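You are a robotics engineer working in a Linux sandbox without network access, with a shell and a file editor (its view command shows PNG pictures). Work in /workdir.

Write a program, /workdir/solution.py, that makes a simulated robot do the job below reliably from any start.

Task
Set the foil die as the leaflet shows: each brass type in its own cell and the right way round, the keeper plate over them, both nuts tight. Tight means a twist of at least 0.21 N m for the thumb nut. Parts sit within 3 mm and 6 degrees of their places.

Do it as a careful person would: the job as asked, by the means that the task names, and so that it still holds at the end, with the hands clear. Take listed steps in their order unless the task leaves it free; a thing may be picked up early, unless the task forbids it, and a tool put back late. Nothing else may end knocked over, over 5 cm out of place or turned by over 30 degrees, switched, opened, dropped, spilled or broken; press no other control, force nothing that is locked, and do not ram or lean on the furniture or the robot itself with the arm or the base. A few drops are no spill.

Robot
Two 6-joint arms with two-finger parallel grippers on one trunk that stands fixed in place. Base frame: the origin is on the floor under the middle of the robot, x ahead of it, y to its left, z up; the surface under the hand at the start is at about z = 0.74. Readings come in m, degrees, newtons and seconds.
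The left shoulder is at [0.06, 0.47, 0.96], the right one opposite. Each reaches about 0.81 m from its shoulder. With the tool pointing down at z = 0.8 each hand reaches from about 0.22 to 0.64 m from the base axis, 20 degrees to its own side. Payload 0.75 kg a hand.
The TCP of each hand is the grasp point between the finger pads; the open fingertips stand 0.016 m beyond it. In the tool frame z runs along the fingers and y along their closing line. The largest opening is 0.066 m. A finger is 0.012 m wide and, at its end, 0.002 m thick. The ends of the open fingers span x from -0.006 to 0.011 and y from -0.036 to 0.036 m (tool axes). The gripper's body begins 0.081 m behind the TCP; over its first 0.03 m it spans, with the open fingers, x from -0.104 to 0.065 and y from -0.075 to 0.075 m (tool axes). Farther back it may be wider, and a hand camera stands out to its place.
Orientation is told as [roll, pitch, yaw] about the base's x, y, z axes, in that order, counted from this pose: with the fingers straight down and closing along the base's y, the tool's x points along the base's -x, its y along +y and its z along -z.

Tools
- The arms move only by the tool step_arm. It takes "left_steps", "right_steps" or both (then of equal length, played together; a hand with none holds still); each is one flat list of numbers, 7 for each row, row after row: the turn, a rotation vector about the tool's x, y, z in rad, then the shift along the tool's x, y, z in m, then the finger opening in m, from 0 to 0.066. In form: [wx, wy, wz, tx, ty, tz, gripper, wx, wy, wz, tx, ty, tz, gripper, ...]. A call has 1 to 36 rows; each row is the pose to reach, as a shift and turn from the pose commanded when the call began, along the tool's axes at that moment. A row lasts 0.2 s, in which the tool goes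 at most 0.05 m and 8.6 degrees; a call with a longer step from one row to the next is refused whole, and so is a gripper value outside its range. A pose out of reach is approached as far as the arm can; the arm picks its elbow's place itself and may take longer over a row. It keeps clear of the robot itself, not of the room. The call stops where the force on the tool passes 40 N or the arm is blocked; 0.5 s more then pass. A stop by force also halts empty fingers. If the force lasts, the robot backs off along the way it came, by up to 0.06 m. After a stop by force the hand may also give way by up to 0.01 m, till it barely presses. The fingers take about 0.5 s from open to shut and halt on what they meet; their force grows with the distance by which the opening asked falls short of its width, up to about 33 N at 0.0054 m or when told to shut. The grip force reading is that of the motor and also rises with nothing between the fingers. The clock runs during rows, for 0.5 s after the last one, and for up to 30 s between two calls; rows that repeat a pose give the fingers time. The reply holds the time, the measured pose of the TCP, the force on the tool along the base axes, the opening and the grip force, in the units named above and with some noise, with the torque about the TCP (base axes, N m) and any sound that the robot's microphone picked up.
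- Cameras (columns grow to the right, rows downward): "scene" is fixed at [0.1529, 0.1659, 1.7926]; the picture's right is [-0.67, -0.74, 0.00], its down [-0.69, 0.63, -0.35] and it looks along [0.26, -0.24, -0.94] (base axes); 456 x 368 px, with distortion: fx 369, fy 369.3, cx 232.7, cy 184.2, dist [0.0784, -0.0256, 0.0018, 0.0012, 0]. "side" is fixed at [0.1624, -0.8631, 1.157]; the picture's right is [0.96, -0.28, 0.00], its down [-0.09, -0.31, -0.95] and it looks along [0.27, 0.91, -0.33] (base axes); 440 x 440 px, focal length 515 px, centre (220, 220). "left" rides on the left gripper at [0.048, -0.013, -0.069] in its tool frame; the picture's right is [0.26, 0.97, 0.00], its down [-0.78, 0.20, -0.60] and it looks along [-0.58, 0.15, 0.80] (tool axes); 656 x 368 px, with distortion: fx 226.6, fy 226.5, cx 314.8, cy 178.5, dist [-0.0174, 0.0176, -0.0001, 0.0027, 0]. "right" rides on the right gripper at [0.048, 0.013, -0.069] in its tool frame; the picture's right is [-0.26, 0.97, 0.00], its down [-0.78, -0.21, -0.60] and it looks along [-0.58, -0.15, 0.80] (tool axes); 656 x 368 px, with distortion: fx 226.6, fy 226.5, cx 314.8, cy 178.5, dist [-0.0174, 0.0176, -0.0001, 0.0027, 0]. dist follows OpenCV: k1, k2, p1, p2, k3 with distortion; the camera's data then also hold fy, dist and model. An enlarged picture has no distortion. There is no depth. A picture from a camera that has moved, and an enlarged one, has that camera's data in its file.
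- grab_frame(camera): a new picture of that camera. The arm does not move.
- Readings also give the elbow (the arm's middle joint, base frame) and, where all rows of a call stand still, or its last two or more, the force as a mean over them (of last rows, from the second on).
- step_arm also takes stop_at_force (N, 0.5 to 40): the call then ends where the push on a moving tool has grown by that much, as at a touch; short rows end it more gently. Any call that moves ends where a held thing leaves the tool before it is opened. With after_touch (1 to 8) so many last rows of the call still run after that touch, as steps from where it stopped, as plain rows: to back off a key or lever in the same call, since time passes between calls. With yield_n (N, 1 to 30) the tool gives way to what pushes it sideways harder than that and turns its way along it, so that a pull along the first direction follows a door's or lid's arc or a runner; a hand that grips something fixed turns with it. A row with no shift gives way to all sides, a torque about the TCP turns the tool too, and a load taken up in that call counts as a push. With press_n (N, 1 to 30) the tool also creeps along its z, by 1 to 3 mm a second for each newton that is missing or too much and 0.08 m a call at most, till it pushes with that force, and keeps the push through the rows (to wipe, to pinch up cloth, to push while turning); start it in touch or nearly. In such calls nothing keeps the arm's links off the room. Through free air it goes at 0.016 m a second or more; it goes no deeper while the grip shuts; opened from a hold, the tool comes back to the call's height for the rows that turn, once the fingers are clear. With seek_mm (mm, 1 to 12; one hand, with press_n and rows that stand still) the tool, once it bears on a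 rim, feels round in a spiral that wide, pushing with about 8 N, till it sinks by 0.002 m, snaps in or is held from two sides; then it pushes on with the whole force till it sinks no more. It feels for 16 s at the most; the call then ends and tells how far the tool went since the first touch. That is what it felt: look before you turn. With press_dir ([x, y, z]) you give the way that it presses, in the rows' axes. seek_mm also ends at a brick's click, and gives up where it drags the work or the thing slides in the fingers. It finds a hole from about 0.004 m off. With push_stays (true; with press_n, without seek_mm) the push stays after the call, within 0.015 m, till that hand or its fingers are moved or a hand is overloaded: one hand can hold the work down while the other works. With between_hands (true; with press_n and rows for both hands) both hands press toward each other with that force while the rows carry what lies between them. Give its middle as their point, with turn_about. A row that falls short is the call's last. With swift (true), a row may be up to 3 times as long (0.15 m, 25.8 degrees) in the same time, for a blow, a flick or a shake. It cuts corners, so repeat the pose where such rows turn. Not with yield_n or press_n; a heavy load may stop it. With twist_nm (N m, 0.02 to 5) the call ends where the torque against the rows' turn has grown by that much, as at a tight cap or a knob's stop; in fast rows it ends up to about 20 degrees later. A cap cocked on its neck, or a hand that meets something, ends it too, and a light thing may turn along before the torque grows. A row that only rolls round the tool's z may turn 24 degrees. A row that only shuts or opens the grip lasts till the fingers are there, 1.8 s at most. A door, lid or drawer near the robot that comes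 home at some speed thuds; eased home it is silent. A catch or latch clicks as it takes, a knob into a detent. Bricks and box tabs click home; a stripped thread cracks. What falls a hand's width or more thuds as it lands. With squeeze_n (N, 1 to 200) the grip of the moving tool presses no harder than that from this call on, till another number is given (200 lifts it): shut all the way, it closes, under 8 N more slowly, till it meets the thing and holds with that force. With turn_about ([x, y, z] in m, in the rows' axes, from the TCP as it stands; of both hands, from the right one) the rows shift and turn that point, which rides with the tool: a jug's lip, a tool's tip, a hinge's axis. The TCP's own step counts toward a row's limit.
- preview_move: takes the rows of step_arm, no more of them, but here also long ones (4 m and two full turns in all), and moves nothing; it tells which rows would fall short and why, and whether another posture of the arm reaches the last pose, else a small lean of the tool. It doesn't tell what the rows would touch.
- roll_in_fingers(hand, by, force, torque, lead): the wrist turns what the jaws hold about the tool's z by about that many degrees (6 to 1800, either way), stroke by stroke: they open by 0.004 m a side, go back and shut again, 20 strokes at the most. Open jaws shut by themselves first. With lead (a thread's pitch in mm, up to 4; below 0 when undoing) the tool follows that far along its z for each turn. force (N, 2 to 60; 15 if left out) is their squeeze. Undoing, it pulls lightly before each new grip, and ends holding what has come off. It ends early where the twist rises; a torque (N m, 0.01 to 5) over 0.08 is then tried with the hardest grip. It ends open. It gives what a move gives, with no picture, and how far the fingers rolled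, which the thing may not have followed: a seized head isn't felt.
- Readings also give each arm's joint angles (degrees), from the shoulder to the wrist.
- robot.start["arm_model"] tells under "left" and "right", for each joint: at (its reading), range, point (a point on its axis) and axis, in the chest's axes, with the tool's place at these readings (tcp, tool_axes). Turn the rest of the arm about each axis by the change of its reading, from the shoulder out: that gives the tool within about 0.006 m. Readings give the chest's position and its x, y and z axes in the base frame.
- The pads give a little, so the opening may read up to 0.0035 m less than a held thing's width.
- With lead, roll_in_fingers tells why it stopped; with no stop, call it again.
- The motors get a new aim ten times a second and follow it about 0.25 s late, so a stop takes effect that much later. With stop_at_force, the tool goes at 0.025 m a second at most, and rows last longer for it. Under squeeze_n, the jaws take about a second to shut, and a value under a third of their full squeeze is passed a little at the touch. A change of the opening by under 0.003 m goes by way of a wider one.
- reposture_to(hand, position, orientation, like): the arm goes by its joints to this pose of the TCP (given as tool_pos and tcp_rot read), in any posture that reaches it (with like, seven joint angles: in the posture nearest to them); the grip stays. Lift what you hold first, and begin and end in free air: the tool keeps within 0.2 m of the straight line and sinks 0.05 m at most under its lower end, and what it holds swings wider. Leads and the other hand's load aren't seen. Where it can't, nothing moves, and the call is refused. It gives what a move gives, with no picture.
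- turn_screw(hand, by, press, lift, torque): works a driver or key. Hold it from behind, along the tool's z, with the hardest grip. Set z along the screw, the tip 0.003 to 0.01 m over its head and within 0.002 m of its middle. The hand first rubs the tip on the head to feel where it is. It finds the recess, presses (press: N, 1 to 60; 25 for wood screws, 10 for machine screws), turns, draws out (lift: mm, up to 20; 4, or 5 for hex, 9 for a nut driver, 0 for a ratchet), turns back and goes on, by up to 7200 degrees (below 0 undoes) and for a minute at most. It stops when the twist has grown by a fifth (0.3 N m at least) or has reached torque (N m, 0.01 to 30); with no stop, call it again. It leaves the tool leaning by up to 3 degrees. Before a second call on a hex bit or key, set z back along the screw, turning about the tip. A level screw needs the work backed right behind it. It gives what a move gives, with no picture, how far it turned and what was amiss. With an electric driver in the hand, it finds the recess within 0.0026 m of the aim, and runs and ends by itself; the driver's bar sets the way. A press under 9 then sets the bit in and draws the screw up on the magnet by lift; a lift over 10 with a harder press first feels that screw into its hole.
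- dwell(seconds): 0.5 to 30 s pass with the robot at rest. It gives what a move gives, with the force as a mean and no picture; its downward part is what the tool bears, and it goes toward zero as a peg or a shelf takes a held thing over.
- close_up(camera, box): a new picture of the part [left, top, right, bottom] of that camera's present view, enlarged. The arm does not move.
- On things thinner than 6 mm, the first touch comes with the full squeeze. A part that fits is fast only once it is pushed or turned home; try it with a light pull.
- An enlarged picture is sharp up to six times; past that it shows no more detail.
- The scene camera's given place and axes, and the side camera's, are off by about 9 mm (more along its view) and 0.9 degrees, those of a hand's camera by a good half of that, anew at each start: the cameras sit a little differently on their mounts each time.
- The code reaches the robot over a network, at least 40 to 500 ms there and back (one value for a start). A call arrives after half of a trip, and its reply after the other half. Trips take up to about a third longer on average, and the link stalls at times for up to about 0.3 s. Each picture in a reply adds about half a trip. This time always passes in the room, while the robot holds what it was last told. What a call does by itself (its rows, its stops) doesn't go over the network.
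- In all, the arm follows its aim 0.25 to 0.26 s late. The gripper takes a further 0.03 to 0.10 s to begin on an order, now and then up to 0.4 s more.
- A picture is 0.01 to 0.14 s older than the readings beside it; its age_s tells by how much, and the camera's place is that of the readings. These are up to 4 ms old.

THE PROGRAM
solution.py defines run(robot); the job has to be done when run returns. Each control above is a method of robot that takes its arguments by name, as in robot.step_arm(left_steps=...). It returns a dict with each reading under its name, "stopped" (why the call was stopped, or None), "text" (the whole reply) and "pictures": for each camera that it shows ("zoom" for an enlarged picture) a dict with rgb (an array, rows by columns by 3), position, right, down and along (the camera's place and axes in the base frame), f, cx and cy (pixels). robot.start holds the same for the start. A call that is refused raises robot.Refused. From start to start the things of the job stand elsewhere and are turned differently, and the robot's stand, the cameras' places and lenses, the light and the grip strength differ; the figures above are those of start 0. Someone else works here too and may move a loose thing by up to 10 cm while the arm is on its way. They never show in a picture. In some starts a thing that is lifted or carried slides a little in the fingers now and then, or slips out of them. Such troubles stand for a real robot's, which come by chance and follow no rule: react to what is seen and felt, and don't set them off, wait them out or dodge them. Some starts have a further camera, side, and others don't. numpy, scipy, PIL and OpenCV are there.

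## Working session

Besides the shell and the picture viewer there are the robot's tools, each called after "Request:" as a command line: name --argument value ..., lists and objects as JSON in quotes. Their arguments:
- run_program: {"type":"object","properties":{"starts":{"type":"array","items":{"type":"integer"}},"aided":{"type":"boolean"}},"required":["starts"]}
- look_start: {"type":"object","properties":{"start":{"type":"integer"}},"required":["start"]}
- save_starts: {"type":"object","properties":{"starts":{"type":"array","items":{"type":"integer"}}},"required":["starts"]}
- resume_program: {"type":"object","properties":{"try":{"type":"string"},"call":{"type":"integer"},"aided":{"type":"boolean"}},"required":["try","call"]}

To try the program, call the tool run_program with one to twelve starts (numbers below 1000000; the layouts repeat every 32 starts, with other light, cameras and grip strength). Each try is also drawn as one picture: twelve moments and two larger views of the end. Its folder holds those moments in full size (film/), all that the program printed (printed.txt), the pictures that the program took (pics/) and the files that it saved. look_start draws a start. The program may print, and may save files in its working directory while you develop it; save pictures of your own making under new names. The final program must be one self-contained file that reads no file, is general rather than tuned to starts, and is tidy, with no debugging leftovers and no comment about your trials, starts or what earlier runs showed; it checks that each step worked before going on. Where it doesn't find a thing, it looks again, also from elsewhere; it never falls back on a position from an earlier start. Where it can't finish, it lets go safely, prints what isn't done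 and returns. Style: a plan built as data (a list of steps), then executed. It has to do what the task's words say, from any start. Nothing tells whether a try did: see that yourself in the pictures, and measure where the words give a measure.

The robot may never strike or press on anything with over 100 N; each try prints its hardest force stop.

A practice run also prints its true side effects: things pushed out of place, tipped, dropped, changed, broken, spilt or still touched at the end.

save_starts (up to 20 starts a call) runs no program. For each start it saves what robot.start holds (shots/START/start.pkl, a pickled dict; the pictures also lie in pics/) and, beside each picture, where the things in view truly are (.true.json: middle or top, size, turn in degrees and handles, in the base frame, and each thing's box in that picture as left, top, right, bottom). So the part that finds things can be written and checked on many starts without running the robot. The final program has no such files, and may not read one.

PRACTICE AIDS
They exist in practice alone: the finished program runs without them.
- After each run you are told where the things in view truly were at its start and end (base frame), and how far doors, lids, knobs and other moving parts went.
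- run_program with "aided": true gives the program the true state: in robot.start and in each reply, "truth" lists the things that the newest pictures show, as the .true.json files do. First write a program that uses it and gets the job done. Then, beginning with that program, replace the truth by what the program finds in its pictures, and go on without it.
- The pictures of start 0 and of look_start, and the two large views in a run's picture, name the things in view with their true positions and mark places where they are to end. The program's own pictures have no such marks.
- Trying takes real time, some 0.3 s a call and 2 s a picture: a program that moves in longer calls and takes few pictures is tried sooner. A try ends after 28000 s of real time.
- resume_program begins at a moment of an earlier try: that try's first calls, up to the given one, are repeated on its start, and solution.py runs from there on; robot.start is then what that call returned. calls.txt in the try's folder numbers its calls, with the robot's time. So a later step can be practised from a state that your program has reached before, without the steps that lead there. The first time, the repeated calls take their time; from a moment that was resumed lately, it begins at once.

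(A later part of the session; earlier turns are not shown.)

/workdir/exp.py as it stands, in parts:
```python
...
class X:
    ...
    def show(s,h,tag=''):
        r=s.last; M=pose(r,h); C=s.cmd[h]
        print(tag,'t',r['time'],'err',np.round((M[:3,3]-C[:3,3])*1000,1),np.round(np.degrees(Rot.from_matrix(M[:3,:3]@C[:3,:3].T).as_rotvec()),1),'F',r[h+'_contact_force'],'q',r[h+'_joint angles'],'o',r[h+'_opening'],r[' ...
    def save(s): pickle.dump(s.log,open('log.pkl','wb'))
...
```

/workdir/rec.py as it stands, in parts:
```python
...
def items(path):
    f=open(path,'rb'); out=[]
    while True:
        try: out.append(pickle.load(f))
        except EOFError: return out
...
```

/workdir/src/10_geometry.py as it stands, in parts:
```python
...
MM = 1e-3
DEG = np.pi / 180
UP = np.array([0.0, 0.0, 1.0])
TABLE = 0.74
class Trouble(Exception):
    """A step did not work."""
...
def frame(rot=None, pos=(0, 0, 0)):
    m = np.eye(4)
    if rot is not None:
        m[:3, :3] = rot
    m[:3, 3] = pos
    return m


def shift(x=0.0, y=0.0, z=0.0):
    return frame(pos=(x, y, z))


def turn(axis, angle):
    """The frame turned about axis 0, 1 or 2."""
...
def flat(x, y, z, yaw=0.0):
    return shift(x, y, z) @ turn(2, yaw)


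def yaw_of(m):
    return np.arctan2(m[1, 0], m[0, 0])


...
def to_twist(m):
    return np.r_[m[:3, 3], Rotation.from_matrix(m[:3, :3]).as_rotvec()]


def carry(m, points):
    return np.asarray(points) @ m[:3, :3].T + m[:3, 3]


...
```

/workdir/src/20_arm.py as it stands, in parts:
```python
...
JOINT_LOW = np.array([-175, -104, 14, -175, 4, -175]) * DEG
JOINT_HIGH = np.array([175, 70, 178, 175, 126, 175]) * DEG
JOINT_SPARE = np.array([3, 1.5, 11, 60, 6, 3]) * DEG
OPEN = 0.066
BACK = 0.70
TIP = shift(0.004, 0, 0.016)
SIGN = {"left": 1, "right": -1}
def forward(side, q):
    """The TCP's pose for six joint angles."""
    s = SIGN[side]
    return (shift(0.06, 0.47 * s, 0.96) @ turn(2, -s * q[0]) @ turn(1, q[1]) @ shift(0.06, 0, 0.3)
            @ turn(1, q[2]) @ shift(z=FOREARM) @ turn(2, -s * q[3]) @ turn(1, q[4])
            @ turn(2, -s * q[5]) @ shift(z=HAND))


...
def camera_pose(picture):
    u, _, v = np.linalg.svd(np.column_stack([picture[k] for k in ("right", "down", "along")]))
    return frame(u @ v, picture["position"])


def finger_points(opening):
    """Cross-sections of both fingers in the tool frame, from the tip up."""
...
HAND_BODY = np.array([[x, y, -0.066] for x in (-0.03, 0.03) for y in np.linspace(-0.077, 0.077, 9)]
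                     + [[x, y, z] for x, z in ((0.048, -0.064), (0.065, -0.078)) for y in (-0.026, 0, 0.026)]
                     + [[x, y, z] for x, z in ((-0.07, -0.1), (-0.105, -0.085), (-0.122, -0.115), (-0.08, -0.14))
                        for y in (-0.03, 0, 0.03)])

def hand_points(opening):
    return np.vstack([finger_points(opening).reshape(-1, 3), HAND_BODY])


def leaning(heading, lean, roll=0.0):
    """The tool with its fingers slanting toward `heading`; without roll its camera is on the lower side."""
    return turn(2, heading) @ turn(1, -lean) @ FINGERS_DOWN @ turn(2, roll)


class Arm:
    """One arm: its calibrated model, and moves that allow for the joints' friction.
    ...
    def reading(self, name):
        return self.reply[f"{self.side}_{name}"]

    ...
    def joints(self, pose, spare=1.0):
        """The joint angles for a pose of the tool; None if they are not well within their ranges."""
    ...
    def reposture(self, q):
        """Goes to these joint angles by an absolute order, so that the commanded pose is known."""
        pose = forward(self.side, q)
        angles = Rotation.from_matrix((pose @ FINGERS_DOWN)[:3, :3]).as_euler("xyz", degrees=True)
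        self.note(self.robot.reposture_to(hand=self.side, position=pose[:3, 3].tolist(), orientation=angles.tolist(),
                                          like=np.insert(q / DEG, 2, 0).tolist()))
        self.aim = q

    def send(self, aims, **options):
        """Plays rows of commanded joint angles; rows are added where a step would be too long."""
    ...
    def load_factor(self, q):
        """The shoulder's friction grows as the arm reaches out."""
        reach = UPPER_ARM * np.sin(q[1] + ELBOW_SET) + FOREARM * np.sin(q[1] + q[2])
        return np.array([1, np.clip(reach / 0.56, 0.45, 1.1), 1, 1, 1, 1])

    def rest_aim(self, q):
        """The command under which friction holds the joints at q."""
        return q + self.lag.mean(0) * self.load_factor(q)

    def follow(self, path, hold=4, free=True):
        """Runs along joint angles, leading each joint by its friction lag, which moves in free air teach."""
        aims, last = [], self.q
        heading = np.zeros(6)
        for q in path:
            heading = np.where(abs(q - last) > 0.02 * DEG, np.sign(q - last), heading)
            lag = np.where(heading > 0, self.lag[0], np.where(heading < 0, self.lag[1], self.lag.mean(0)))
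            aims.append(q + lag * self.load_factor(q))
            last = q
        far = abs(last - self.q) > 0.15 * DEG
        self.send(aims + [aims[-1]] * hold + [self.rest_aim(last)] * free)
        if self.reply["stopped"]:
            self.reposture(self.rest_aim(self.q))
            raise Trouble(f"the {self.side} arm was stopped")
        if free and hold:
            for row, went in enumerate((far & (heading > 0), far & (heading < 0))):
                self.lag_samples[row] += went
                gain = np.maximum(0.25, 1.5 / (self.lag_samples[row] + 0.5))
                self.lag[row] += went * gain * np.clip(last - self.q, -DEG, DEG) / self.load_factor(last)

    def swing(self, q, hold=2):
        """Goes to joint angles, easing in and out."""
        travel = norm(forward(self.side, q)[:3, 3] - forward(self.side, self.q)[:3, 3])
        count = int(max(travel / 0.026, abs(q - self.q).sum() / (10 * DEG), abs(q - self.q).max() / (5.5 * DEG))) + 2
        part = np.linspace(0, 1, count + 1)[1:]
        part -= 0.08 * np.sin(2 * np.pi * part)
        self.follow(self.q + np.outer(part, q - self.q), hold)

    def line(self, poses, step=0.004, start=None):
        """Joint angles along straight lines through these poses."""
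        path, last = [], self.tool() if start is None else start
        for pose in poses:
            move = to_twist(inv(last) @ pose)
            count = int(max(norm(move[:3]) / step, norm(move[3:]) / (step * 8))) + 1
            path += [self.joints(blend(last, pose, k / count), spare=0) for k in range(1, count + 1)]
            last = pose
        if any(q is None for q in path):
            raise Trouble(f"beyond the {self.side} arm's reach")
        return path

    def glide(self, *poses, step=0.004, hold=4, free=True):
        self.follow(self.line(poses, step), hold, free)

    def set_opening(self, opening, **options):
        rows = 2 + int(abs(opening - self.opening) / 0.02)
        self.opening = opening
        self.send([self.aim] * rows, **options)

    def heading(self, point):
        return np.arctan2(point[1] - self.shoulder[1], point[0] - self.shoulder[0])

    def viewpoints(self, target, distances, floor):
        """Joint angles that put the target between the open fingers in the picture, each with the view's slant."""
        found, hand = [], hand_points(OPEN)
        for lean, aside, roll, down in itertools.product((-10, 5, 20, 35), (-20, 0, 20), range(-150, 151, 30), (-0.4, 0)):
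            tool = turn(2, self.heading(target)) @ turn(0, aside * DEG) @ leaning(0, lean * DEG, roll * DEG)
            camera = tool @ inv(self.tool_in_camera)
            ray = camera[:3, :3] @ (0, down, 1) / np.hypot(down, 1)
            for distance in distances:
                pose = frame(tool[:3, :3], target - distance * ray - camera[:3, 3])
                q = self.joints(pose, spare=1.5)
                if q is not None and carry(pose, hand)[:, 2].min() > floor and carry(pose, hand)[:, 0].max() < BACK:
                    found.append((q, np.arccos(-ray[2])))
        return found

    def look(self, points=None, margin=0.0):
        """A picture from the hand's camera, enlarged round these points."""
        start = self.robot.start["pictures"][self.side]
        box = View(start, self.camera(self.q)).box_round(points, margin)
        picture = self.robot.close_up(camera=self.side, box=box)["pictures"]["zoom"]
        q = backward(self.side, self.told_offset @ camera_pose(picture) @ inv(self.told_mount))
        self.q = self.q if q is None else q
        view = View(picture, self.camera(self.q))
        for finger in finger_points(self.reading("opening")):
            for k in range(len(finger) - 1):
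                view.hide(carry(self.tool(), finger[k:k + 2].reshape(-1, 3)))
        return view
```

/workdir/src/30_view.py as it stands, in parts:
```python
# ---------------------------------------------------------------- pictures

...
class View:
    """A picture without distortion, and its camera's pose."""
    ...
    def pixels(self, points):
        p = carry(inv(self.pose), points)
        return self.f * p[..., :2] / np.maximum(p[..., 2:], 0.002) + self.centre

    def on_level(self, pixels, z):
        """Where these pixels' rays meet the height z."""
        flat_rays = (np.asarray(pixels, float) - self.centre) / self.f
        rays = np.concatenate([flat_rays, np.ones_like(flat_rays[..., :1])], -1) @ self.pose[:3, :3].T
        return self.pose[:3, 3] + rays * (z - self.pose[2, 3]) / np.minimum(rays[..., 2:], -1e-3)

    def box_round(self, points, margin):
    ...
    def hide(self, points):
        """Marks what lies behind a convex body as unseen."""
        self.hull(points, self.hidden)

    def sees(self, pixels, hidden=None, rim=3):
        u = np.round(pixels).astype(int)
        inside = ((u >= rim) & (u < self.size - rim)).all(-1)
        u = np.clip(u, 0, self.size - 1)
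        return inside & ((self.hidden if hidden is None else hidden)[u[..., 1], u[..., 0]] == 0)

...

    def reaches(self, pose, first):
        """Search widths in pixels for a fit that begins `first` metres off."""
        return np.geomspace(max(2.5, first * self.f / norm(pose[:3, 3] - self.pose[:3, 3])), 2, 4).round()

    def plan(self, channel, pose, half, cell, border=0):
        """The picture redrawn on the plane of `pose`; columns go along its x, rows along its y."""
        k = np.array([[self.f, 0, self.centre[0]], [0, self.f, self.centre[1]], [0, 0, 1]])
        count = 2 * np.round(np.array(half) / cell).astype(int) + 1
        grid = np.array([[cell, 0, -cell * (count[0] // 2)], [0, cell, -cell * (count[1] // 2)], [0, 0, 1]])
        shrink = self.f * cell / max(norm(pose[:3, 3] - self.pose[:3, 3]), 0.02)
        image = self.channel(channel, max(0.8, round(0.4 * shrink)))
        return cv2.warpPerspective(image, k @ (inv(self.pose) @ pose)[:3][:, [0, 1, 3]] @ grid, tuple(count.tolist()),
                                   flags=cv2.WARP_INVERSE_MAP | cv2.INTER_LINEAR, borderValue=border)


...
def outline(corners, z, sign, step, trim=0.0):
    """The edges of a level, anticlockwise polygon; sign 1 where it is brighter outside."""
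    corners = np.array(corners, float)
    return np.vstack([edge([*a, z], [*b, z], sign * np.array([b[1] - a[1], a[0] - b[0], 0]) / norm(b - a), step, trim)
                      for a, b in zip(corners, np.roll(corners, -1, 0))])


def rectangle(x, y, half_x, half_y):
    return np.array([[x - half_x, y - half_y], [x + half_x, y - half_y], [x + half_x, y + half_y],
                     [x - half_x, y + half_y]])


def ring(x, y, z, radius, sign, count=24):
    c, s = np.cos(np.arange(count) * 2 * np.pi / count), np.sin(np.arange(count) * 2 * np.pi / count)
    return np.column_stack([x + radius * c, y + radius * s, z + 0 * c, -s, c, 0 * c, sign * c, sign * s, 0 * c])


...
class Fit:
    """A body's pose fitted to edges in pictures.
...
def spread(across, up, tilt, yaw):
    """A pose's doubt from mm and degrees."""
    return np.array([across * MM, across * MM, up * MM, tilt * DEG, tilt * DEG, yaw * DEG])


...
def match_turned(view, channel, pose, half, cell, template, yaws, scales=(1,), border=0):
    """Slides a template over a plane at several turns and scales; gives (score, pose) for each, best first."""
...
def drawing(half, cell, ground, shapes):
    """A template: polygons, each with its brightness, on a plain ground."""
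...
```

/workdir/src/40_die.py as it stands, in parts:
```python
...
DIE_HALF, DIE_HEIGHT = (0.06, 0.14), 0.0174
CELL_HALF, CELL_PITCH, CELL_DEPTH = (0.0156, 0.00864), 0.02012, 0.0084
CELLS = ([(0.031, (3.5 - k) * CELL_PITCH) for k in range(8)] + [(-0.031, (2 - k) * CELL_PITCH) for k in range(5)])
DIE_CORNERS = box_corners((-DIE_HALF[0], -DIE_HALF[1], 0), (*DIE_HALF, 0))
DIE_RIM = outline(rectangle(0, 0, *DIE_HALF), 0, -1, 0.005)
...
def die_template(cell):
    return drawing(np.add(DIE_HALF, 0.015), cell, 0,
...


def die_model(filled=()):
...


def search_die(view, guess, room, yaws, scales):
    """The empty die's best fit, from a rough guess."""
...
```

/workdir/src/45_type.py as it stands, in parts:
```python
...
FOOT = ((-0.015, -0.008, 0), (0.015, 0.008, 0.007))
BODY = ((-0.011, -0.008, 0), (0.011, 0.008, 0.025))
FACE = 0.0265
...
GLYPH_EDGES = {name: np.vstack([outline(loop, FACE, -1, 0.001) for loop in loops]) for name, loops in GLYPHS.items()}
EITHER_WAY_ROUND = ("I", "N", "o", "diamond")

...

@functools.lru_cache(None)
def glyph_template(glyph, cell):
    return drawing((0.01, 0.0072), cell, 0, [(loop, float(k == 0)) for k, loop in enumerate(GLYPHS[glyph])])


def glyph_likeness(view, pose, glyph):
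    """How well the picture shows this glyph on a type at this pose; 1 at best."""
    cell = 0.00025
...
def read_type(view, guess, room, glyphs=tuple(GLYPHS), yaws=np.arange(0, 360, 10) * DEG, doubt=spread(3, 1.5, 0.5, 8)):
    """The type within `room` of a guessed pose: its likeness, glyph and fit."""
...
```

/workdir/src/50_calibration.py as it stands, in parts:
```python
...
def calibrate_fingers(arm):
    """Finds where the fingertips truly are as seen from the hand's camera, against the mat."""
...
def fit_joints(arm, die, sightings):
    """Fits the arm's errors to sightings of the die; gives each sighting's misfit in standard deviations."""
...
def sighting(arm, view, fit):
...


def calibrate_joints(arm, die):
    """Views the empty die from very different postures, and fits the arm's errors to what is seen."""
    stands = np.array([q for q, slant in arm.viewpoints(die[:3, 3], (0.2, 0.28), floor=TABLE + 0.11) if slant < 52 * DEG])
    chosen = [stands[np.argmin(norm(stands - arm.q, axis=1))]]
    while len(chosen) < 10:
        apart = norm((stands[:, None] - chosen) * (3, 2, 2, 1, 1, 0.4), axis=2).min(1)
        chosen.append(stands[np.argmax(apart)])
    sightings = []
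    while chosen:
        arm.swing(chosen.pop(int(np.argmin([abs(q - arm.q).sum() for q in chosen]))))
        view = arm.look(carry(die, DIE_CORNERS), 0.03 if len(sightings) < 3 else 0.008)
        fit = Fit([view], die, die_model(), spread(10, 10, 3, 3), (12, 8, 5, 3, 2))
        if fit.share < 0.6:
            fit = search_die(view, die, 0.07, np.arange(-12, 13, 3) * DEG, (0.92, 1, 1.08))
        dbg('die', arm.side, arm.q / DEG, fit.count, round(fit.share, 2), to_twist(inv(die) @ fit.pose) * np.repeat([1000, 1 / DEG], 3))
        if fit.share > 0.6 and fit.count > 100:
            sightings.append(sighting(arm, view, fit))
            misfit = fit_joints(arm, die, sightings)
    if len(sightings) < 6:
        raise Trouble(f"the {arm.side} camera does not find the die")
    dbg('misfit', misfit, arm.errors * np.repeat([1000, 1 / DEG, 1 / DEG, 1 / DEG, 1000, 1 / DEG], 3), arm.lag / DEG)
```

View /workdir/v/a.png

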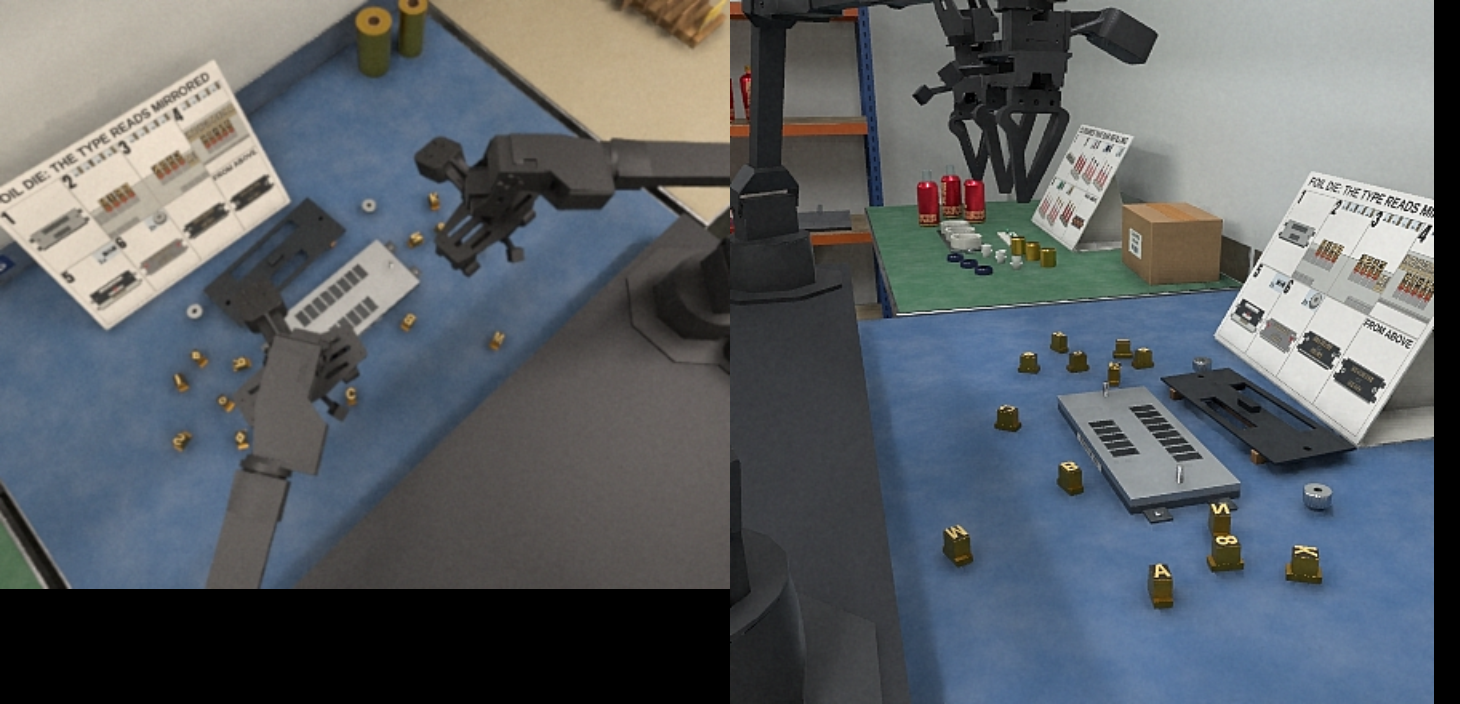

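```bash
cd /workdir; cat > src/47_keeper_nut.py <<'E'
# ---------------------------------------------------------------- the keeper and the nuts
# The keeper's frame: the middle of its top face, x toward the long window. A nut's: the middle of its sole.

KEEPER_HALF, KEEPER_THICKNESS, RAIL_HEIGHT = (0.054, 0.138), 0.0035, 0.014
WINDOWS = [rectangle(0.031, 0, 0.0124, 0.0795), rectangle(-0.031, 0, 0.0124, 0.0497)]
PLATE = ((-KEEPER_HALF[0], -KEEPER_HALF[1], -KEEPER_THICKNESS), (*KEEPER_HALF, 0))
HANDLE = ((-0.007, -0.016, 0), (0.007, 0.016, 0.01))
NUT_RADIUS, NUT_HEIGHT = 0.014, 0.02
NUT = ((-0.0125, -0.0125, 0), (0.0125, 0.0125, NUT_HEIGHT))
NUT_EDGES = np.vstack([ring(0, 0, NUT_HEIGHT, 0.01293, -1, 48), ring(0, 0, NUT_HEIGHT, 0.0045, 1)])


def keeper_model(view, pose):
    """The plate's outline and windows: the lower edge of each wall that faces the camera, else the upper one."""
    eye, edges = (inv(pose) @ view.pose)[:3, 3], []
    for corners, sign in ((rectangle(0, 0, *KEEPER_HALF), 1), (WINDOWS[0], -1), (WINDOWS[1], -1)):
        rim = outline(corners, 0, sign, 0.004, 0.003)
        rim[:, 2] -= KEEPER_THICKNESS * (((eye - rim[:, :3]) * rim[:, 6:]).sum(1) > 0)
        edges.append(rim)
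    return [(np.vstack(edges), "blue", None)]


def search_keeper(view, guess, room, yaws):
    cell = 0.002
    template = drawing(np.add(KEEPER_HALF, 0.01), cell, 1,
                       [(rectangle(0, 0, *KEEPER_HALF), 0)] + [(window, 0.7) for window in WINDOWS])
    starts = match_turned(view, "blue", guess, np.add(KEEPER_HALF, room) + 0.01, cell, template, yaws, border=100)
    return max((Fit([view], pose, keeper_model, spread(5, 2, 0.5, 3), view.reaches(pose, 0.005))
                for _, pose in starts[:3]), key=lambda fit: fit.count)


def read_nut(view, guess, room, doubt=spread(3, 1.5, 0.5, 0.1)):
    """The nut within `room` of a guessed pose: its likeness and fit."""
    cell = 0.0005
    template = drawing((0.016, 0.016), cell, 0, [(NUT_EDGES[:48, :2], 1), (NUT_EDGES[48:, :2], 0)])
    score, face = match_turned(view, "red", guess @ shift(z=NUT_HEIGHT), np.add((0.016, 0.016), room), cell,
                               template, [0])[0]
    pose = face @ shift(z=-NUT_HEIGHT)
    return score, Fit([view], pose, lambda *_: [(NUT_EDGES, "red", None)], doubt, view.reaches(pose, 0.0015))


E
python3 - <<'E'
s=open('/workdir/src/40_die.py').read()
s=s.replace('DIE_CORNERS =','''STUDS, STUD_HEIGHT = [(0, 0.121), (0, -0.121)], 0.02
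DIE_BOXES = ([((-DIE_HALF[0], -DIE_HALF[1], -DIE_HEIGHT), (*DIE_HALF, 0)), ((-0.05, -0.165, -0.02), (0.05, 0.165, -0.01))]
             + [((x - 0.004, y - 0.004, 0), (x + 0.004, y + 0.004, STUD_HEIGHT)) for x, y in STUDS])
DIE_CORNERS =''')
open('/workdir/src/40_die.py','w').write(s)

s=open('/workdir/src/20_arm.py').read()
s=s.replace('''def hand_points(opening):
    return np.vstack([finger_points(opening).reshape(-1, 3), HAND_BODY])
''','''@functools.lru_cache(None)
def hand_points(opening):
    """Points all over the hand, in the tool frame."""
    fingers = finger_points(opening)
    between = [fingers[:, :-1] * part + fingers[:, 1:] * (1 - part) for part in (1, 0.5)]
    return np.vstack([points.reshape(-1, 3) for points in between] + [HAND_BODY])
''')
s=s.replace("OPEN = 0.066\nBACK = 0.70\n","OPEN = 0.066\n")
a=s.index('    def follow(');b=s.index('    def line(')
s=s[:a]+'''    def follow(self, path, hold=4, free=True):
        """Runs along joint angles, leading each joint by its friction lag, which moves in free air teach."""
        aims, last = [], self.q
        heading = np.zeros(6)
        for q in path:
            heading = np.where(abs(q - last) > 0.02 * DEG, np.sign(q - last), heading)
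            lag = np.where(heading > 0, self.lag[0], np.where(heading < 0, self.lag[1], self.lag.mean(0)))
            aims.append(q + lag * self.load_factor(q))
            last = q
        far = abs(last - self.q) > 0.15 * DEG
        before = self.q
        self.send(aims + [aims[-1]] * hold + [self.rest_aim(last)] * free)
        note('follow', self.side, before, last, aims[-1], heading, self.q, hold, free, self.opening, self.reading("opening"), len(path))
        if self.reply["stopped"]:
            self.reposture(self.rest_aim(self.q))
            raise Trouble(f"the {self.side} arm was stopped")
        if free and hold:
            for row, went in enumerate((far & (heading > 0), far & (heading < 0))):
                self.lag_samples[row] += went
                gain = np.maximum(0.25, 1.5 / (self.lag_samples[row] + 0.5))
                self.lag[row] += went * gain * np.clip(last - self.q, -DEG, DEG) / self.load_factor(last)

    def arc(self, q, rise=0.0):
        """A path to joint angles that eases in and out, with the shoulder raised by `rise` half way."""
        travel = norm(forward(self.side, q)[:3, 3] - forward(self.side, self.q)[:3, 3]) + 0.6 * rise
        count = int(max(travel / 0.026, abs(q - self.q).sum() / (10 * DEG), abs(q - self.q).max() / (5.5 * DEG))) + 2
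        part = np.linspace(0, 1, count + 1)[1:]
        path = self.q + np.outer(part - 0.1 * np.sin(2 * np.pi * part), q - self.q)
        return path + np.outer(np.sin(np.pi * part), (0, -rise, 0.4 * rise, 0, 0, 0))

'''+s[b:]
a=s.index('    def set_opening(');b=s.index('    def heading(')
s=s[:a]+'''    def settle(self, pose, within, tries=3):
        """Corrects until the fingertips are this near to their place."""
        for _ in range(tries):
            if norm((self.tool() @ TIP - pose @ TIP)[:3, 3]) < within:
                return
            self.glide(pose, step=0.01)

    def set_opening(self, opening, **options):
        """Works the fingers while the arm rests."""
        self.opening = opening
        self.send([self.rest_aim(self.q)] * 3, **options)

'''+s[b:]
a=s.index('    def viewpoints(');b=s.index('    def look(')
s=s[:a]+'''    def viewpoints(self, target, distances):
        """Joint angles that put the target between the open fingers in the picture, each with the view's slant."""
        for lean, aside, roll, down in itertools.product((-10, 5, 20, 35), (-20, 0, 20), range(-150, 151, 30), (-0.4, 0)):
            tool = turn(2, self.heading(target)) @ turn(0, aside * DEG) @ leaning(0, lean * DEG, roll * DEG)
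            camera = tool @ inv(self.tool_in_camera)
            ray = camera[:3, :3] @ (0, down, 1) / np.hypot(down, 1)
            for distance in distances:
                q = self.joints(frame(tool[:3, :3], target - distance * ray - camera[:3, 3]), spare=1.3)
                if q is not None:
                    yield q, np.arccos(-ray[2])

'''+s[b:]
s=s.replace("JOINT_HIGH = np.array([175, 70, 178,","JOINT_HIGH = np.array([175, 70, 160,")
open('/workdir/src/20_arm.py','w').write(s)

s=open('/workdir/src/50_calibration.py').read()
s=s[:s.index('def calibrate_joints')]
open('/workdir/src/50_calibration.py','w').write(s)
E
cat > src/60_bench.py <<'E'
# ---------------------------------------------------------------- the bench

HOVER = 0.05
TABLE_MIDDLE, TABLE_HALF = (0.47, 0), (0.29, 0.62)
PLATFORM = ((-0.5, -1, 0), (0.175, 1, 0.85))


class Part:
    """A loose thing: the boxes that it fills, where it was last seen, and whether it is in its place."""

    def __init__(self, name, boxes):
        self.name, self.boxes = name, boxes
        self.pose, self.done = None, False
        self.points = np.array([point for low, high in boxes for point in itertools.product(
            *(np.linspace(a, b, int((b - a) / 0.025) + 2) for a, b in zip(low, high)))])


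class Obstacles:
    """Boxes, each given with the pose of its body."""

    def __init__(self, bodies):
        boxes = [(pose, np.array(box)) for pose, boxes in bodies for box in boxes]
        self.inverses = inv(np.array([pose @ shift(*box.mean(0)) for pose, box in boxes]))
        self.halves = np.array([(box[1] - box[0]) / 2 for _, box in boxes])

    def gap(self, points):
        """The least distance of these points from any box."""
        local = points @ self.inverses[:, :3, :3].transpose(0, 2, 1) + self.inverses[:, None, :3, 3]
        beyond = abs(local) - self.halves[:, None]
        return (norm(np.maximum(beyond, 0), axis=2) + np.minimum(beyond.max(2), 0)).min()


class Bench:
    """What is known of the bench, and the looks and free moves that all steps share."""

    def __init__(self, robot):
        self.robot = robot
        self.arms = [Arm(robot, side) for side in SIGN]
        self.scene = camera_pose(robot.start["pictures"]["scene"])
        self.die, self.fixed = None, [(np.eye(4), [PLATFORM, ((-1, -1, 0), (2, 1, TABLE))])]
        self.types = [Part(glyph, [FOOT, BODY, ((-0.009, -0.007, 0.02), (0.009, 0.007, FACE))]) for glyph in SETTING]
        self.nuts = [Part("nut", [NUT]) for _ in STUDS]
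        self.keeper = Part("keeper", [PLATE, HANDLE])
        self.working, self.load, self.hold = None, None, None

    def lying(self, but=None):
        """The parts whose places are known and that no hand holds."""
        return [part for part in self.types + self.nuts + [self.keeper]
                if part.pose is not None and part not in (but, self.load)]

    def obstacles(self, but=None):
        return Obstacles(self.fixed + [(part.pose, part.boxes) for part in self.lying(but)])

    def park(self, arm):
        q = arm.joints(shift(0.3, 0.58 * SIGN[arm.side], 0.95) @ leaning(0, 10 * DEG))
        if self.die is None:
            arm.reposture(q)
        else:
            self.travel(arm, q)
        self.working = None

    def travel(self, arm, q, hold=2):
        """Swings an arm to joint angles in an arc that clears everything; the other arm makes room first."""
        if self.working not in (None, arm):
            self.park(self.working)
        self.working = arm
        points, obstacles = hand_points(max(arm.opening, 0.02)), self.obstacles()
        if self.load:
            points = np.vstack([points, carry(inv(self.hold), self.load.points)])
        need = min(0.025, *(obstacles.gap(carry(arm.tool(end), points)) - 0.002 for end in (arm.q, q)))
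        for rise in (0, 2, 4, 7, 11, 16, 23, 32):
            path = arm.arc(q, rise * DEG)
            if all(obstacles.gap(carry(arm.tool(way), points)) > need for way in path):
                return arm.follow(path, hold)
        raise Trouble(f"no free way for the {arm.side} arm")

    def stands(self, arm, target, distances, room):
        """Viewpoints on a target that leave the open hand this much room."""
        obstacles = self.obstacles()
        return [(q, slant) for q, slant in arm.viewpoints(target, distances)
                if obstacles.gap(carry(arm.tool(q), hand_points(OPEN))) > room]

    def overlook(self, points=None, margin=0.0):
        """A picture from the scene camera, enlarged round these points."""
        box = View(self.robot.start["pictures"]["scene"], self.scene).box_round(points, margin)
        return View(self.robot.close_up(camera="scene", box=box)["pictures"]["zoom"], self.scene)

    def look_at(self, arm, part, margin):
        """A picture of a part from a hand's camera, with the parts before it marked as hiding."""
        view = arm.look(carry(part.pose, part.points), margin)
        for other in self.lying(part):
            if other is not self.keeper and view.distance(other.pose) < view.distance(part.pose):
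                view.hide(carry(other.pose, other.points))
        return view

    def find_die(self):
        """Parks the arms and finds the die and the keeper from above; all places then count from this die."""
        for arm in self.arms:
            self.park(arm)
        top, cell = TABLE + DIE_HEIGHT, 0.004
        for _ in range(3):
            rough = match_turned(self.overlook(), "red", flat(*TABLE_MIDDLE, top), (0.25, 0.45), cell,
                                 die_template(cell), np.arange(-20, 21, 4) * DEG, border=50)[0][1]
            view = self.overlook(carry(rough, DIE_CORNERS), 0.03)
            fit = search_die(view, rough, 0.03, np.arange(-4, 5, 2) * DEG, (1,))
            if fit.share > 0.5:
                break
        else:
            raise Trouble("the die is not found")
        self.die = flat(*view.on_level(view.pixels(fit.pose[:3, 3]), top), yaw_of(fit.pose))
        self.find_keeper()
        x, y = self.keeper.pose[:2, 3]
        leaflet = shift(x + 0.072, y, TABLE) @ turn(1, 24 * DEG)
        self.fixed += [(self.die, DIE_BOXES), (leaflet, [((0, -0.33, 0), (0.1, 0.33, 0.4))])]

    def find_keeper(self):
        guess = flat(*carry(self.die, (0.15, 0, 0))[:2], TABLE + RAIL_HEIGHT + KEEPER_THICKNESS)
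        for room in (0.08, 0.16, 0.25):
            fit = search_keeper(self.overlook(guess[:3, 3], 0.1 + room), guess, room, np.arange(-40, 41, 4) * DEG)
            if fit.share > 0.5:
                self.keeper.pose = fit.pose
                return
        raise Trouble("the keeper is not found")

    def calibrate(self, side):
        """Views the empty die from very different postures, and fits an arm's errors to what is seen."""
        arm = self.arms[list(SIGN).index(side)]
        calibrate_fingers(arm)
        stands = np.array([q for q, slant in self.stands(arm, self.die[:3, 3], (0.2, 0.28), 0.06) if slant < 52 * DEG])
        chosen = [stands[np.argmin(norm(stands - arm.q, axis=1))]]
        while len(chosen) < 10:
            apart = norm((stands[:, None] - chosen) * (3, 2, 2, 1, 1, 0.4), axis=2).min(1)
            chosen.append(stands[np.argmax(apart)])
        sightings = []
        while chosen:
            self.travel(arm, chosen.pop(int(np.argmin([abs(q - arm.q).sum() for q in chosen]))))
            view = arm.look(carry(self.die, DIE_CORNERS), 0.03 if len(sightings) < 3 else 0.008)
            fit = Fit([view], self.die, die_model(), spread(10, 10, 3, 3), (12, 8, 5, 3, 2))
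            if fit.share < 0.6:
                fit = search_die(view, self.die, 0.07, np.arange(-12, 13, 3) * DEG, (0.92, 1, 1.08))
            dbg('die', side, fit.count, round(fit.share, 2), mmdeg(inv(self.die) @ fit.pose))
            if fit.share > 0.6 and fit.count > 100:
                sightings.append(sighting(arm, view, fit))
                misfit = fit_joints(arm, self.die, sightings)
        if len(sightings) < 6:
            raise Trouble(f"the {side} camera does not find the die")
        dbg('misfit', misfit, arm.errors * np.repeat([1000, 1 / DEG, 1 / DEG, 1 / DEG, 1000, 1 / DEG], 3))

    def bright_spots(self, view):
        """Places on the open mat where something small stands out, the clearest first."""
        cell = 0.002
        red = view.plan("red", flat(*TABLE_MIDDLE, TABLE + 0.02), TABLE_HALF, cell, border=100)
        red = np.log(cv2.GaussianBlur(red, (0, 0), 3) + 5)
        lift = red - cv2.morphologyEx(red, cv2.MORPH_OPEN, np.ones((25, 25)))
        rows, columns = np.nonzero((lift == cv2.dilate(lift, np.ones((13, 13)))) & (lift > 0.15))
        order = np.argsort(-lift[rows, columns])
        spots = np.column_stack([columns, rows])[order] * cell - TABLE_HALF + TABLE_MIDDLE
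        fixed = Obstacles(self.fixed[1:])
        return [spot for spot in spots if fixed.gap(np.array([[*spot, TABLE + 0.008]])) > 0.002]

    def survey(self):
        """Finds the loose types and nuts from above."""
        if self.working:
            self.park(self.working)
        spots, found = self.bright_spots(self.overlook()), []
        while spots:
            view = self.overlook(np.array([*spots[0], TABLE]), 0.02)
            shown = [k == 0 or view.sees(view.pixels([*spot, TABLE + 0.02]), rim=0.03 * view.f / view.distance(self.die))
                     for k, spot in enumerate(spots)]
            for spot in itertools.compress(spots, shown):
                score, name, fit = read_type(view, flat(*spot, TABLE), 0.014)
                if score < 0.8:
                    name, (score, fit) = "nut", read_nut(view, flat(*spot, TABLE), 0.014)
                dbg('spot', spot * 1000, name, round(score, 2), round(fit.share, 2), fit.pose[:3, 3] * 1000)
                if score > 0.8 and all(norm(fit.pose[:3, 3] - pose[:3, 3]) > 0.012 for _, pose in found):
                    found.append((name, fit.pose))
            spots = [spot for spot, seen in zip(spots, shown) if not seen]
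        for part in self.types + self.nuts:
            if not part.done:
                poses = [k for k, (name, _) in enumerate(found) if name == part.name]
                part.pose = found.pop(poses[0])[1] if poses else None


E
cat > src/70_types.py <<'E'
# ---------------------------------------------------------------- gripping, and setting the types

Grip = collections.namedtuple("Grip", "hold width lean cost")


def type_grips():
    """Ways to hold a type: by the ends or by the sides of its body, with the hand slanting more or less."""
    return [Grip(shift(z=0.014) @ leaning(heading * DEG, lean * DEG) @ inv(TIP), 0.022 if heading % 180 else 0.016,
                 lean * DEG, 0.3 * (heading % 180 == 0) + 0.2 * (lean < 0) + 0.5 * (abs(lean - 10) / 40) ** 2)
            for heading in (90, -90, 0, 180) for lean in (-28, -14, 0, 12, 22, 29, 35, 42, 50)]


def nut_grips():
    return [Grip(shift(z=0.0105) @ leaning(heading * DEG, lean * DEG) @ inv(TIP), 2 * NUT_RADIUS, lean * DEG,
                 0.5 * (lean / 40) ** 2) for heading in range(0, 360, 30) for lean in (0, 10, 20, 30, 40, 50)]


FINGER_ROOM = 0.014


class Handling(Bench):
    """Picking up, putting down and passing on."""

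    def grip_cost(self, arm, grip, pose, obstacles):
        """How awkward it is for an arm to hold a part at this pose; infinite where it cannot."""
        tool = pose @ grip.hold
        q = arm.joints(tool)
        if q is None or arm.joints(shift(z=HOVER) @ tool) is None:
            return np.inf
        hand = carry(tool, hand_points(grip.width + FINGER_ROOM))
        gap = min(obstacles.gap(hand), obstacles.gap(hand + 0.015 * UP))
        if gap < 0.002:
            return np.inf
        return 0.002 * max(0, 40 - q[2] / DEG) ** 2 + 50 * max(0, 0.008 - gap) + 0.1 * q[3] ** 2 + 0.02 * q[5] ** 2

    def free_spots(self, part):
        """Open places on the mat for putting a part down: one that both arms reach, and one near each."""
        obstacles = Obstacles(self.fixed[1:] + [(other.pose, other.boxes) for other in self.lying(part)])
        grid = np.array([(x, y, TABLE + 0.005) for x in np.arange(0.26, 0.47, 0.02) for y in np.arange(-0.4, 0.41, 0.02)])
        crowding = np.array([6 * max(0, 0.06 - obstacles.gap(point[None])) for point in grid])
        return [grid[np.argmin(norm(grid[:, :2] - wish, axis=1) + crowding), :2]
                for wish in ((0.3, 0), (0.33, 0.18), (0.33, -0.18))]

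    def route(self, part, grips, final_cost, rests):
        """The first move of the cheapest way to a part's place: arm, grip, and where to put it down (None: there)."""
        options = list(itertools.product(self.arms, grips))
        obstacles = self.obstacles(part)

        def costs(pose):
            return np.array([grip.cost / 2 + self.grip_cost(arm, grip, pose, obstacles) for arm, grip in options])

        first, last = costs(part.pose), np.array([final_cost(*option) for option in options])
        if (first + last).min() < 1.5:
            return *options[np.argmin(first + last)], None
        stops = [flat(*spot, TABLE) @ rest for spot in self.free_spots(part) for rest in rests]
        at_stops = np.array([costs(stop) for stop in stops])
        onward = 1.5 + (at_stops + last).min(1)
        onward = np.minimum(onward, 1.5 + ((at_stops[:, None] + at_stops).min(2) + onward).min(1))
        total = np.vstack([first + at_stops + onward[:, None], first + last])
        if np.isinf(total.min()):
            raise Trouble(f"no hand can bring the {part.name} to its place")
        stop, option = np.unravel_index(total.argmin(), total.shape)
        return *options[option], (stops + [None])[stop]

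    def refind(self, arm, part):
        """Measures a part's pose from the hand above it."""
        for room in (0.012, 0.04):
            view = self.look_at(arm, part, room)
            if part in self.nuts:
                score, fit = read_nut(view, part.pose, room)
            else:
                score, _, fit = read_type(view, part.pose, room, (part.name,))
            dbg('refind', part.name, round(score, 2), fit.count, round(fit.share, 2), mmdeg(inv(part.pose) @ fit.pose))
            if score > 0.8:
                flipped = part.name in EITHER_WAY_ROUND and fit.pose[:3, 0] @ part.pose[:3, 0] < 0
                part.pose = fit.pose @ turn(2, np.pi * flipped)
                return
        part.pose = None
        raise Trouble(f"the {part.name} is not where it was")

    def check_grip(self, arm, width):
        if abs(arm.reading("opening") - (width - 0.0015)) > 0.003:
            raise Trouble(f"the {self.load.name} is not in the {arm.side} hand")

    def pick_up(self, arm, part, grip):
        arm.opening = grip.width + FINGER_ROOM
        self.travel(arm, arm.joints(shift(z=HOVER) @ part.pose @ grip.hold))
        self.refind(arm, part)
        if np.isinf(self.grip_cost(arm, grip, part.pose, self.obstacles(part))):
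            raise Trouble(f"the {part.name} needs another grip")
        pose = part.pose @ grip.hold
        arm.glide(shift(z=0.025) @ pose, pose, step=0.006)
        arm.settle(pose, 0.0015, 2)
        dbg('at grip', mmdeg(inv(part.pose) @ arm.tool() @ inv(grip.hold)))
        arm.set_opening(0)
        dbg('gripped', arm.reading("opening"), arm.reading("grip_force"))
        self.load, self.hold = part, inv(part.pose) @ arm.tool()
        self.check_grip(arm, grip.width)
        arm.glide(shift(z=HOVER) @ arm.tool(), step=0.008, hold=2)
        self.check_grip(arm, grip.width)

    def load_pose(self, arm):
        return arm.tool() @ inv(self.hold)

    def measure_hold(self, arm):
        """Measures how the part sits in the fingers."""
        part = self.load
        part.pose = self.load_pose(arm)
        view = self.look_at(arm, part, 0.004)
        score, _, fit = read_type(view, part.pose, 0.005, (part.name,), (0,), spread(2, 2, 3, 2))
        dbg('hold', part.name, round(score, 2), fit.count, round(fit.share, 2), mmdeg(inv(part.pose) @ fit.pose), arm.reading("opening"))
        keep('hold ' + part.name, view, fit.pose)
        if fit.share > 0.4:
            self.hold = inv(fit.pose) @ arm.tool()

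    def let_go(self, arm, width):
        """Opens the fingers and draws the hand up."""
        self.load.pose = self.load_pose(arm)
        arm.set_opening(width + 0.008)
        self.load = None
        arm.glide(shift(z=0.015) @ arm.tool(), shift(z=0.04) @ arm.tool(), step=0.007, hold=2)

    def put_down(self, arm, grip, pose):
        self.travel(arm, arm.joints(shift(z=HOVER) @ pose @ self.hold, 0))
        self.measure_hold(arm)
        arm.glide(shift(z=0.006) @ pose @ self.hold, step=0.008, hold=0)
        arm.glide(shift(z=-0.002) @ pose @ self.hold, step=0.003, free=False)
        dbg('put', mmdeg(inv(pose) @ self.load_pose(arm)))
        part = self.load
        self.let_go(arm, grip.width)
        part.pose = flat(*part.pose[:2, 3], TABLE, yaw_of(part.pose))


class Typesetting(Handling):
    def seat(self, cell):
        return self.die @ shift(*CELLS[cell], -CELL_DEPTH)

    def entry(self, arm, aside, height, slant):
        """A type's pose over its seat, slanting so that its corner toward the robot and the arm's side is lowest."""
        sign = SIGN[arm.side]
        return (shift(-aside, sign * aside, CELL_DEPTH + height) @ turn(0, -sign * slant * 7 * DEG)
                @ turn(1, -slant * 4 * DEG))

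    def setting_cost(self, arm, grip, cell, obstacles):
        """Types go in held by their ends, with the hand's camera on the arm's own side."""
        if grip.lean < 0 or grip.lean > 36 * DEG or abs(grip.hold[0, 1]) < 0.9:
            return np.inf
        either = (0, np.pi) if SETTING[cell] in EITHER_WAY_ROUND else (0,)
        for yaw in either:
            pose = self.seat(cell) @ turn(2, yaw)
            if (pose @ grip.hold)[1, 0] * SIGN[arm.side] > 0:
                return grip.cost / 2 + self.grip_cost(arm, grip, shift(z=0.003) @ pose, obstacles)
        return np.inf

    def measure_die(self, arm):
        """The die's pose as this arm sees it from where it is now."""
        view = arm.look(carry(self.die, DIE_CORNERS), 0)
        for part in self.lying(self.keeper) + [self.load] * bool(self.load):
            view.hide(carry(part.pose, part.points))
        fit = Fit([view], self.die, die_model(), spread(1, 1, 0.25, 0.25), (6, 4, 3, 2))
        dbg('die', fit.count, round(fit.share, 2), mmdeg(inv(self.die) @ fit.pose))
        keep('die', view, fit.pose)
        return fit.pose if fit.share > 0.4 else self.die

    def insert(self, arm, grip, cell):
        """Dips the type's lowest corner into the cell, slides it to the walls, and rights it as it sinks."""
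        part = self.load
        if (self.hold[1, 0] * SIGN[arm.side]) < 0:
            self.hold = turn(2, np.pi) @ self.hold
        self.travel(arm, arm.joints(self.seat(cell) @ shift(z=HOVER - 0.009) @ self.hold, 0))
        self.measure_hold(arm)
        seat = self.measure_die(arm) @ inv(self.die) @ self.seat(cell)

        def tool(aside, height, slant):
            return seat @ self.entry(arm, aside * MM, height * MM, slant) @ self.hold

        arm.glide(tool(-1.2, 22, 1), tool(-1.2, 5, 1), step=0.005)
        dbg('entry', mmdeg(inv(seat) @ self.load_pose(arm)))
        arm.settle(tool(-1.2, 5, 1), 0.0009)
        dbg('entry', mmdeg(inv(seat) @ self.load_pose(arm)))
        arm.glide(tool(-1.2, -1.5, 1), step=0.002, free=False)
        dbg('down ', mmdeg(inv(seat) @ self.load_pose(arm)), arm.reading("contact_force"))
        arm.glide(tool(1.6, -4, 1), step=0.001, free=False)
        dbg('slide', mmdeg(inv(seat) @ self.load_pose(arm)), arm.reading("contact_force"))
        arm.glide(tool(0.6, -7, 0.4), tool(0, -10, 0), step=0.002, free=False)
        dbg('home ', mmdeg(inv(seat) @ self.load_pose(arm)), arm.reading("contact_force"))
        if (inv(seat) @ self.load_pose(arm))[2, 3] > 0.004:
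            arm.glide(tool(0, 30, 0), step=0.005)
            return False
        self.let_go(arm, grip.width)
        part.pose = seat
        view = self.look_at(arm, part, 0.006)
        score, _, fit = read_type(view, seat, 0.005, (part.name,), (0,), spread(2, 3, 3, 2))
        dbg('seated', part.name, round(score, 2), fit.count, round(fit.share, 2), mmdeg(inv(seat) @ fit.pose))
        keep('seated ' + part.name, view, fit.pose)
        part.pose, part.done = self.seat(cell), True
        return True

    def set_type(self, cell):
        if not any(part.name == SETTING[cell] and not part.done and part.pose is not None for part in self.types):
            self.survey()
        part = next(part for part in self.types if part.name == SETTING[cell] and not part.done and part.pose is not None)
        for _ in range(5):
            obstacles = Obstacles(self.fixed)
            arm, grip, stop = self.route(part, type_grips(), lambda a, g: self.setting_cost(a, g, cell, obstacles),
                                         [turn(2, yaw * DEG) for yaw in range(0, 360, 20)])
            dbg('MOVE', part.name, arm.side, 'lean', round(grip.lean / DEG), grip.width, part.pose[:2, 3], None if stop is None else (stop[:2, 3], round(yaw_of(stop) / DEG)))
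            self.pick_up(arm, part, grip)
            if stop is not None:
                self.put_down(arm, grip, stop)
            else:
                for _ in range(3):
                    if self.insert(arm, grip, cell):
                        return
                raise Trouble("does not go in")

    def set_types(self, cells):
        """Sets a group from the robot's middle line outward, so that the hand has room on its own side."""
        for cell in sorted(cells, key=lambda cell: abs(self.seat(cell)[1, 3])):
            checkpoint(self, ('set_type', cell))
            self.set_type(cell)


E
python3 - <<'E'
s=open('/workdir/src/10_geometry.py').read(); open('/workdir/src/10_geometry.py','w').write('import collections\n'+s)
s=open('/workdir/src/45_type.py').read()
s=s.replace('EITHER_WAY_ROUND =','''# The leaflet's setting, cell by cell: the far row from left to right, then the near row.
SETTING = ["K", "S", "A", "C", "M", "I", "R", "B", "diamond", "8", "o", "N", "diamond"]
EITHER_WAY_ROUND =''')
open('/workdir/src/45_type.py','w').write(s)
s=open('/workdir/src/30_view.py').read()
s=s.replace('''    def reaches(''','''    def distance(self, pose):
        return max(norm(pose[:3, 3] - self.pose[:3, 3]), 0.02)

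    def reaches(''').replace("first * self.f / norm(pose[:3, 3] - self.pose[:3, 3]))","first * self.f / self.distance(pose))").replace("max(norm(pose[:3, 3] - self.pose[:3, 3]), 0.02)\n        image","self.distance(pose)\n        image")
open('/workdir/src/30_view.py','w').write(s)
E
cat > dev_head.py <<'E'

import pickle as _pk, time as _tm, traceback as _tb, builtins as _bi
_LOG=open('log.txt','w',buffering=1)
def dbg(*a): _bi.print(*a,file=_LOG)
def mmdeg(m): return (to_twist(m)*np.repeat([1000,1/DEG],3)).round(1)
_VF=open('views.pkl','wb'); _NF=open('notes.pkl','wb')
def keep(name,v,pose=None):
    _pk.dump((name,dict(rgb=cv2.imencode('.png',v.rgb)[1],f=v.f,cx=v.centre[0],cy=v.centre[1]),v.pose,cv2.imencode('.png',v.hidden)[1],pose,REC.n),_VF); _VF.flush(); return v
def note(*a): _pk.dump((REC.n,)+a,_NF); _NF.flush()
class _P(_pk.Pickler):
    def persistent_id(s,o):
        if o is REC: return 'robot'
        if isinstance(o,type) and o.__name__ in globals() and globals()[o.__name__] is o: return 'cls:'+o.__name__
class _U(_pk.Unpickler):
    def persistent_load(s,p): return REC if p=='robot' else globals()[p[4:]]
def checkpoint(job,label):
    dbg('== call',REC.n,label,'t',REC.t,'real',round(_tm.time()-REC.t0))
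    with open(f'state_{REC.n}.pkl','wb') as f: _P(f).dump((job.__dict__,REC.n))
def restore(cls,run,call,first=None):
    """state of an earlier run; `first` is the whole try that holds robot.start"""
    REC.start=_pk.load(open(f'/workdir/runs/{run}/rec.pkl','rb'))[2] if first is None else _pk.load(open(f'/workdir/runs/{first}/rec.pkl','rb'))[2]
    d,REC.n=_U(open(f'/workdir/runs/{run}/state_{call}.pkl','rb')).load()
    job=cls(REC); arms=job.arms; job.__dict__.update(d)
    for a,b in zip(arms,job.arms):
        for k,v in a.__dict__.items(): b.__dict__.setdefault(k,v)
    return job
np.set_printoptions(precision=2,suppress=True,linewidth=220)
class _Rec:
    def __init__(s,r): s._r=r; s.start=r.start; s.Refused=r.Refused; s.n=0; s.t=0; s.t0=_tm.time(); s.f=open('rec.pkl','wb'); _pk.dump(('start',{},r.start),s.f)
    def __getattr__(s,n):
        def call(**k):
            r=getattr(s._r,n)(**k); s.n+=1; s.t=r.get('time',s.t)
            q=dict(r); q['pictures']={c:dict(p,rgb=None) for c,p in r.get('pictures',{}).items()}
            _pk.dump((n,k,q),s.f); s.f.flush()
            if r.get('stopped'): dbg('  #%d STOPPED'%s.n,n,r['stopped'])
            for l in r['text'].split('\n'):
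                if 'reach' in l or 'sound' in l.lower() or 'heard' in l or 'microph' in l: dbg('  #%d'%s.n,l)
            return r
        return call
E
cat > e4.py <<'E'
def run(robot):
    job=Typesetting(robot)
    job.find_die(); job.survey()
    job.calibrate('left'); job.calibrate('right')
    job.set_types([4,5,6,7]); job.set_types([0,1,2,3]); job.set_types([8,9,10,11,12])
    checkpoint(job,'end')
E
python3 build.py e4.py; python3 -c "import lib"
```

```text
(no output)
```

Request:
run_program --starts '[0]'

```text
start 0: the program ran to its end; ended at 1022 s after 379 calls; force stops 0; side effects: fd type is still touched; picture: runs/013_start0/film.png
truly, at the start (base frame, m): letter b type middle [0.372, -0.122, 0.754], turned -167.0 degrees; letter r type middle [0.516, 0.156, 0.754], turned 156.0 degrees; letter i type middle [0.562, 0.253, 0.754], turned -106.0 degrees; letter m type middle [0.24, -0.216, 0.754], turned -161.0 degrees; letter c type middle [0.341, 0.047, 0.754], turned 51.0 degrees; letter a type middle [0.393, -0.324, 0.754], turned -10.0 degrees; letter s type middle [0.477, 0.31, 0.754], turned -162.0 degrees; letter k type middle [0.523, -0.333, 0.754], turned 62.0 degrees; diamond type middle [0.411, 0.233, 0.754], turned -119.0 degrees; letter n type middle [0.484, -0.246, 0.754], turned -14.0 degrees; letter o type middle [0.481, 0.218, 0.754], turned -81.0 degrees; figure eight type middle [0.466, -0.298, 0.754], turned -99.0 degrees; diamond type middle [0.577, 0.205, 0.754], turned -85.0 degrees; keeper plate middle [0.633, -0.018, 0.761], turned -85.0 degrees; thumb nut middle [0.651, 0.158, 0.75], turned -102.0 degrees; thumb nut middle [0.601, -0.228, 0.75], turned -83.0 degrees
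truly, at the end (base frame, m): letter b type middle [0.506, -0.12, 0.764], turned -90.0 degrees; letter r type middle [0.506, -0.1, 0.764], turned -90.0 degrees; letter i type middle [0.506, -0.08, 0.764], turned -90.0 degrees; letter m type middle [0.506, -0.06, 0.764], turned -90.0 degrees; letter c type middle [0.506, -0.04, 0.764], turned -90.0 degrees; letter a type middle [0.506, -0.02, 0.764], turned -90.0 degrees; letter s type middle [0.506, 0.0, 0.764], turned -90.0 degrees; letter k type middle [0.506, 0.02, 0.764], turned -90.0 degrees; diamond type middle [0.444, -0.01, 0.764], turned -90.0 degrees; letter n type middle [0.444, -0.07, 0.764], turned 91.0 degrees; letter o type middle [0.444, -0.05, 0.764], turned -90.0 degrees; figure eight type middle [0.444, -0.031, 0.764], turned -90.0 degrees; diamond type middle [0.444, -0.092, 0.804], turned -90.0 degrees; keeper plate middle [0.633, -0.018, 0.761], turned -85.0 degrees; thumb nut middle [0.651, 0.158, 0.75], turned -102.0 degrees; thumb nut middle [0.601, -0.228, 0.75], turned -83.0 degrees
2])
                                                        ~~~~~~~~~~~~~^^^^^^^^^^^^^^^^
  File "solution.py", line 1161, in set_types
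    self.set_type(cell)
    ~~~~~~~~~~~~~^^^^^^
  File "solution.py", line 1155, in set_type
    raise Trouble("does not go in")
<run_path>.Trouble: does not go in
```

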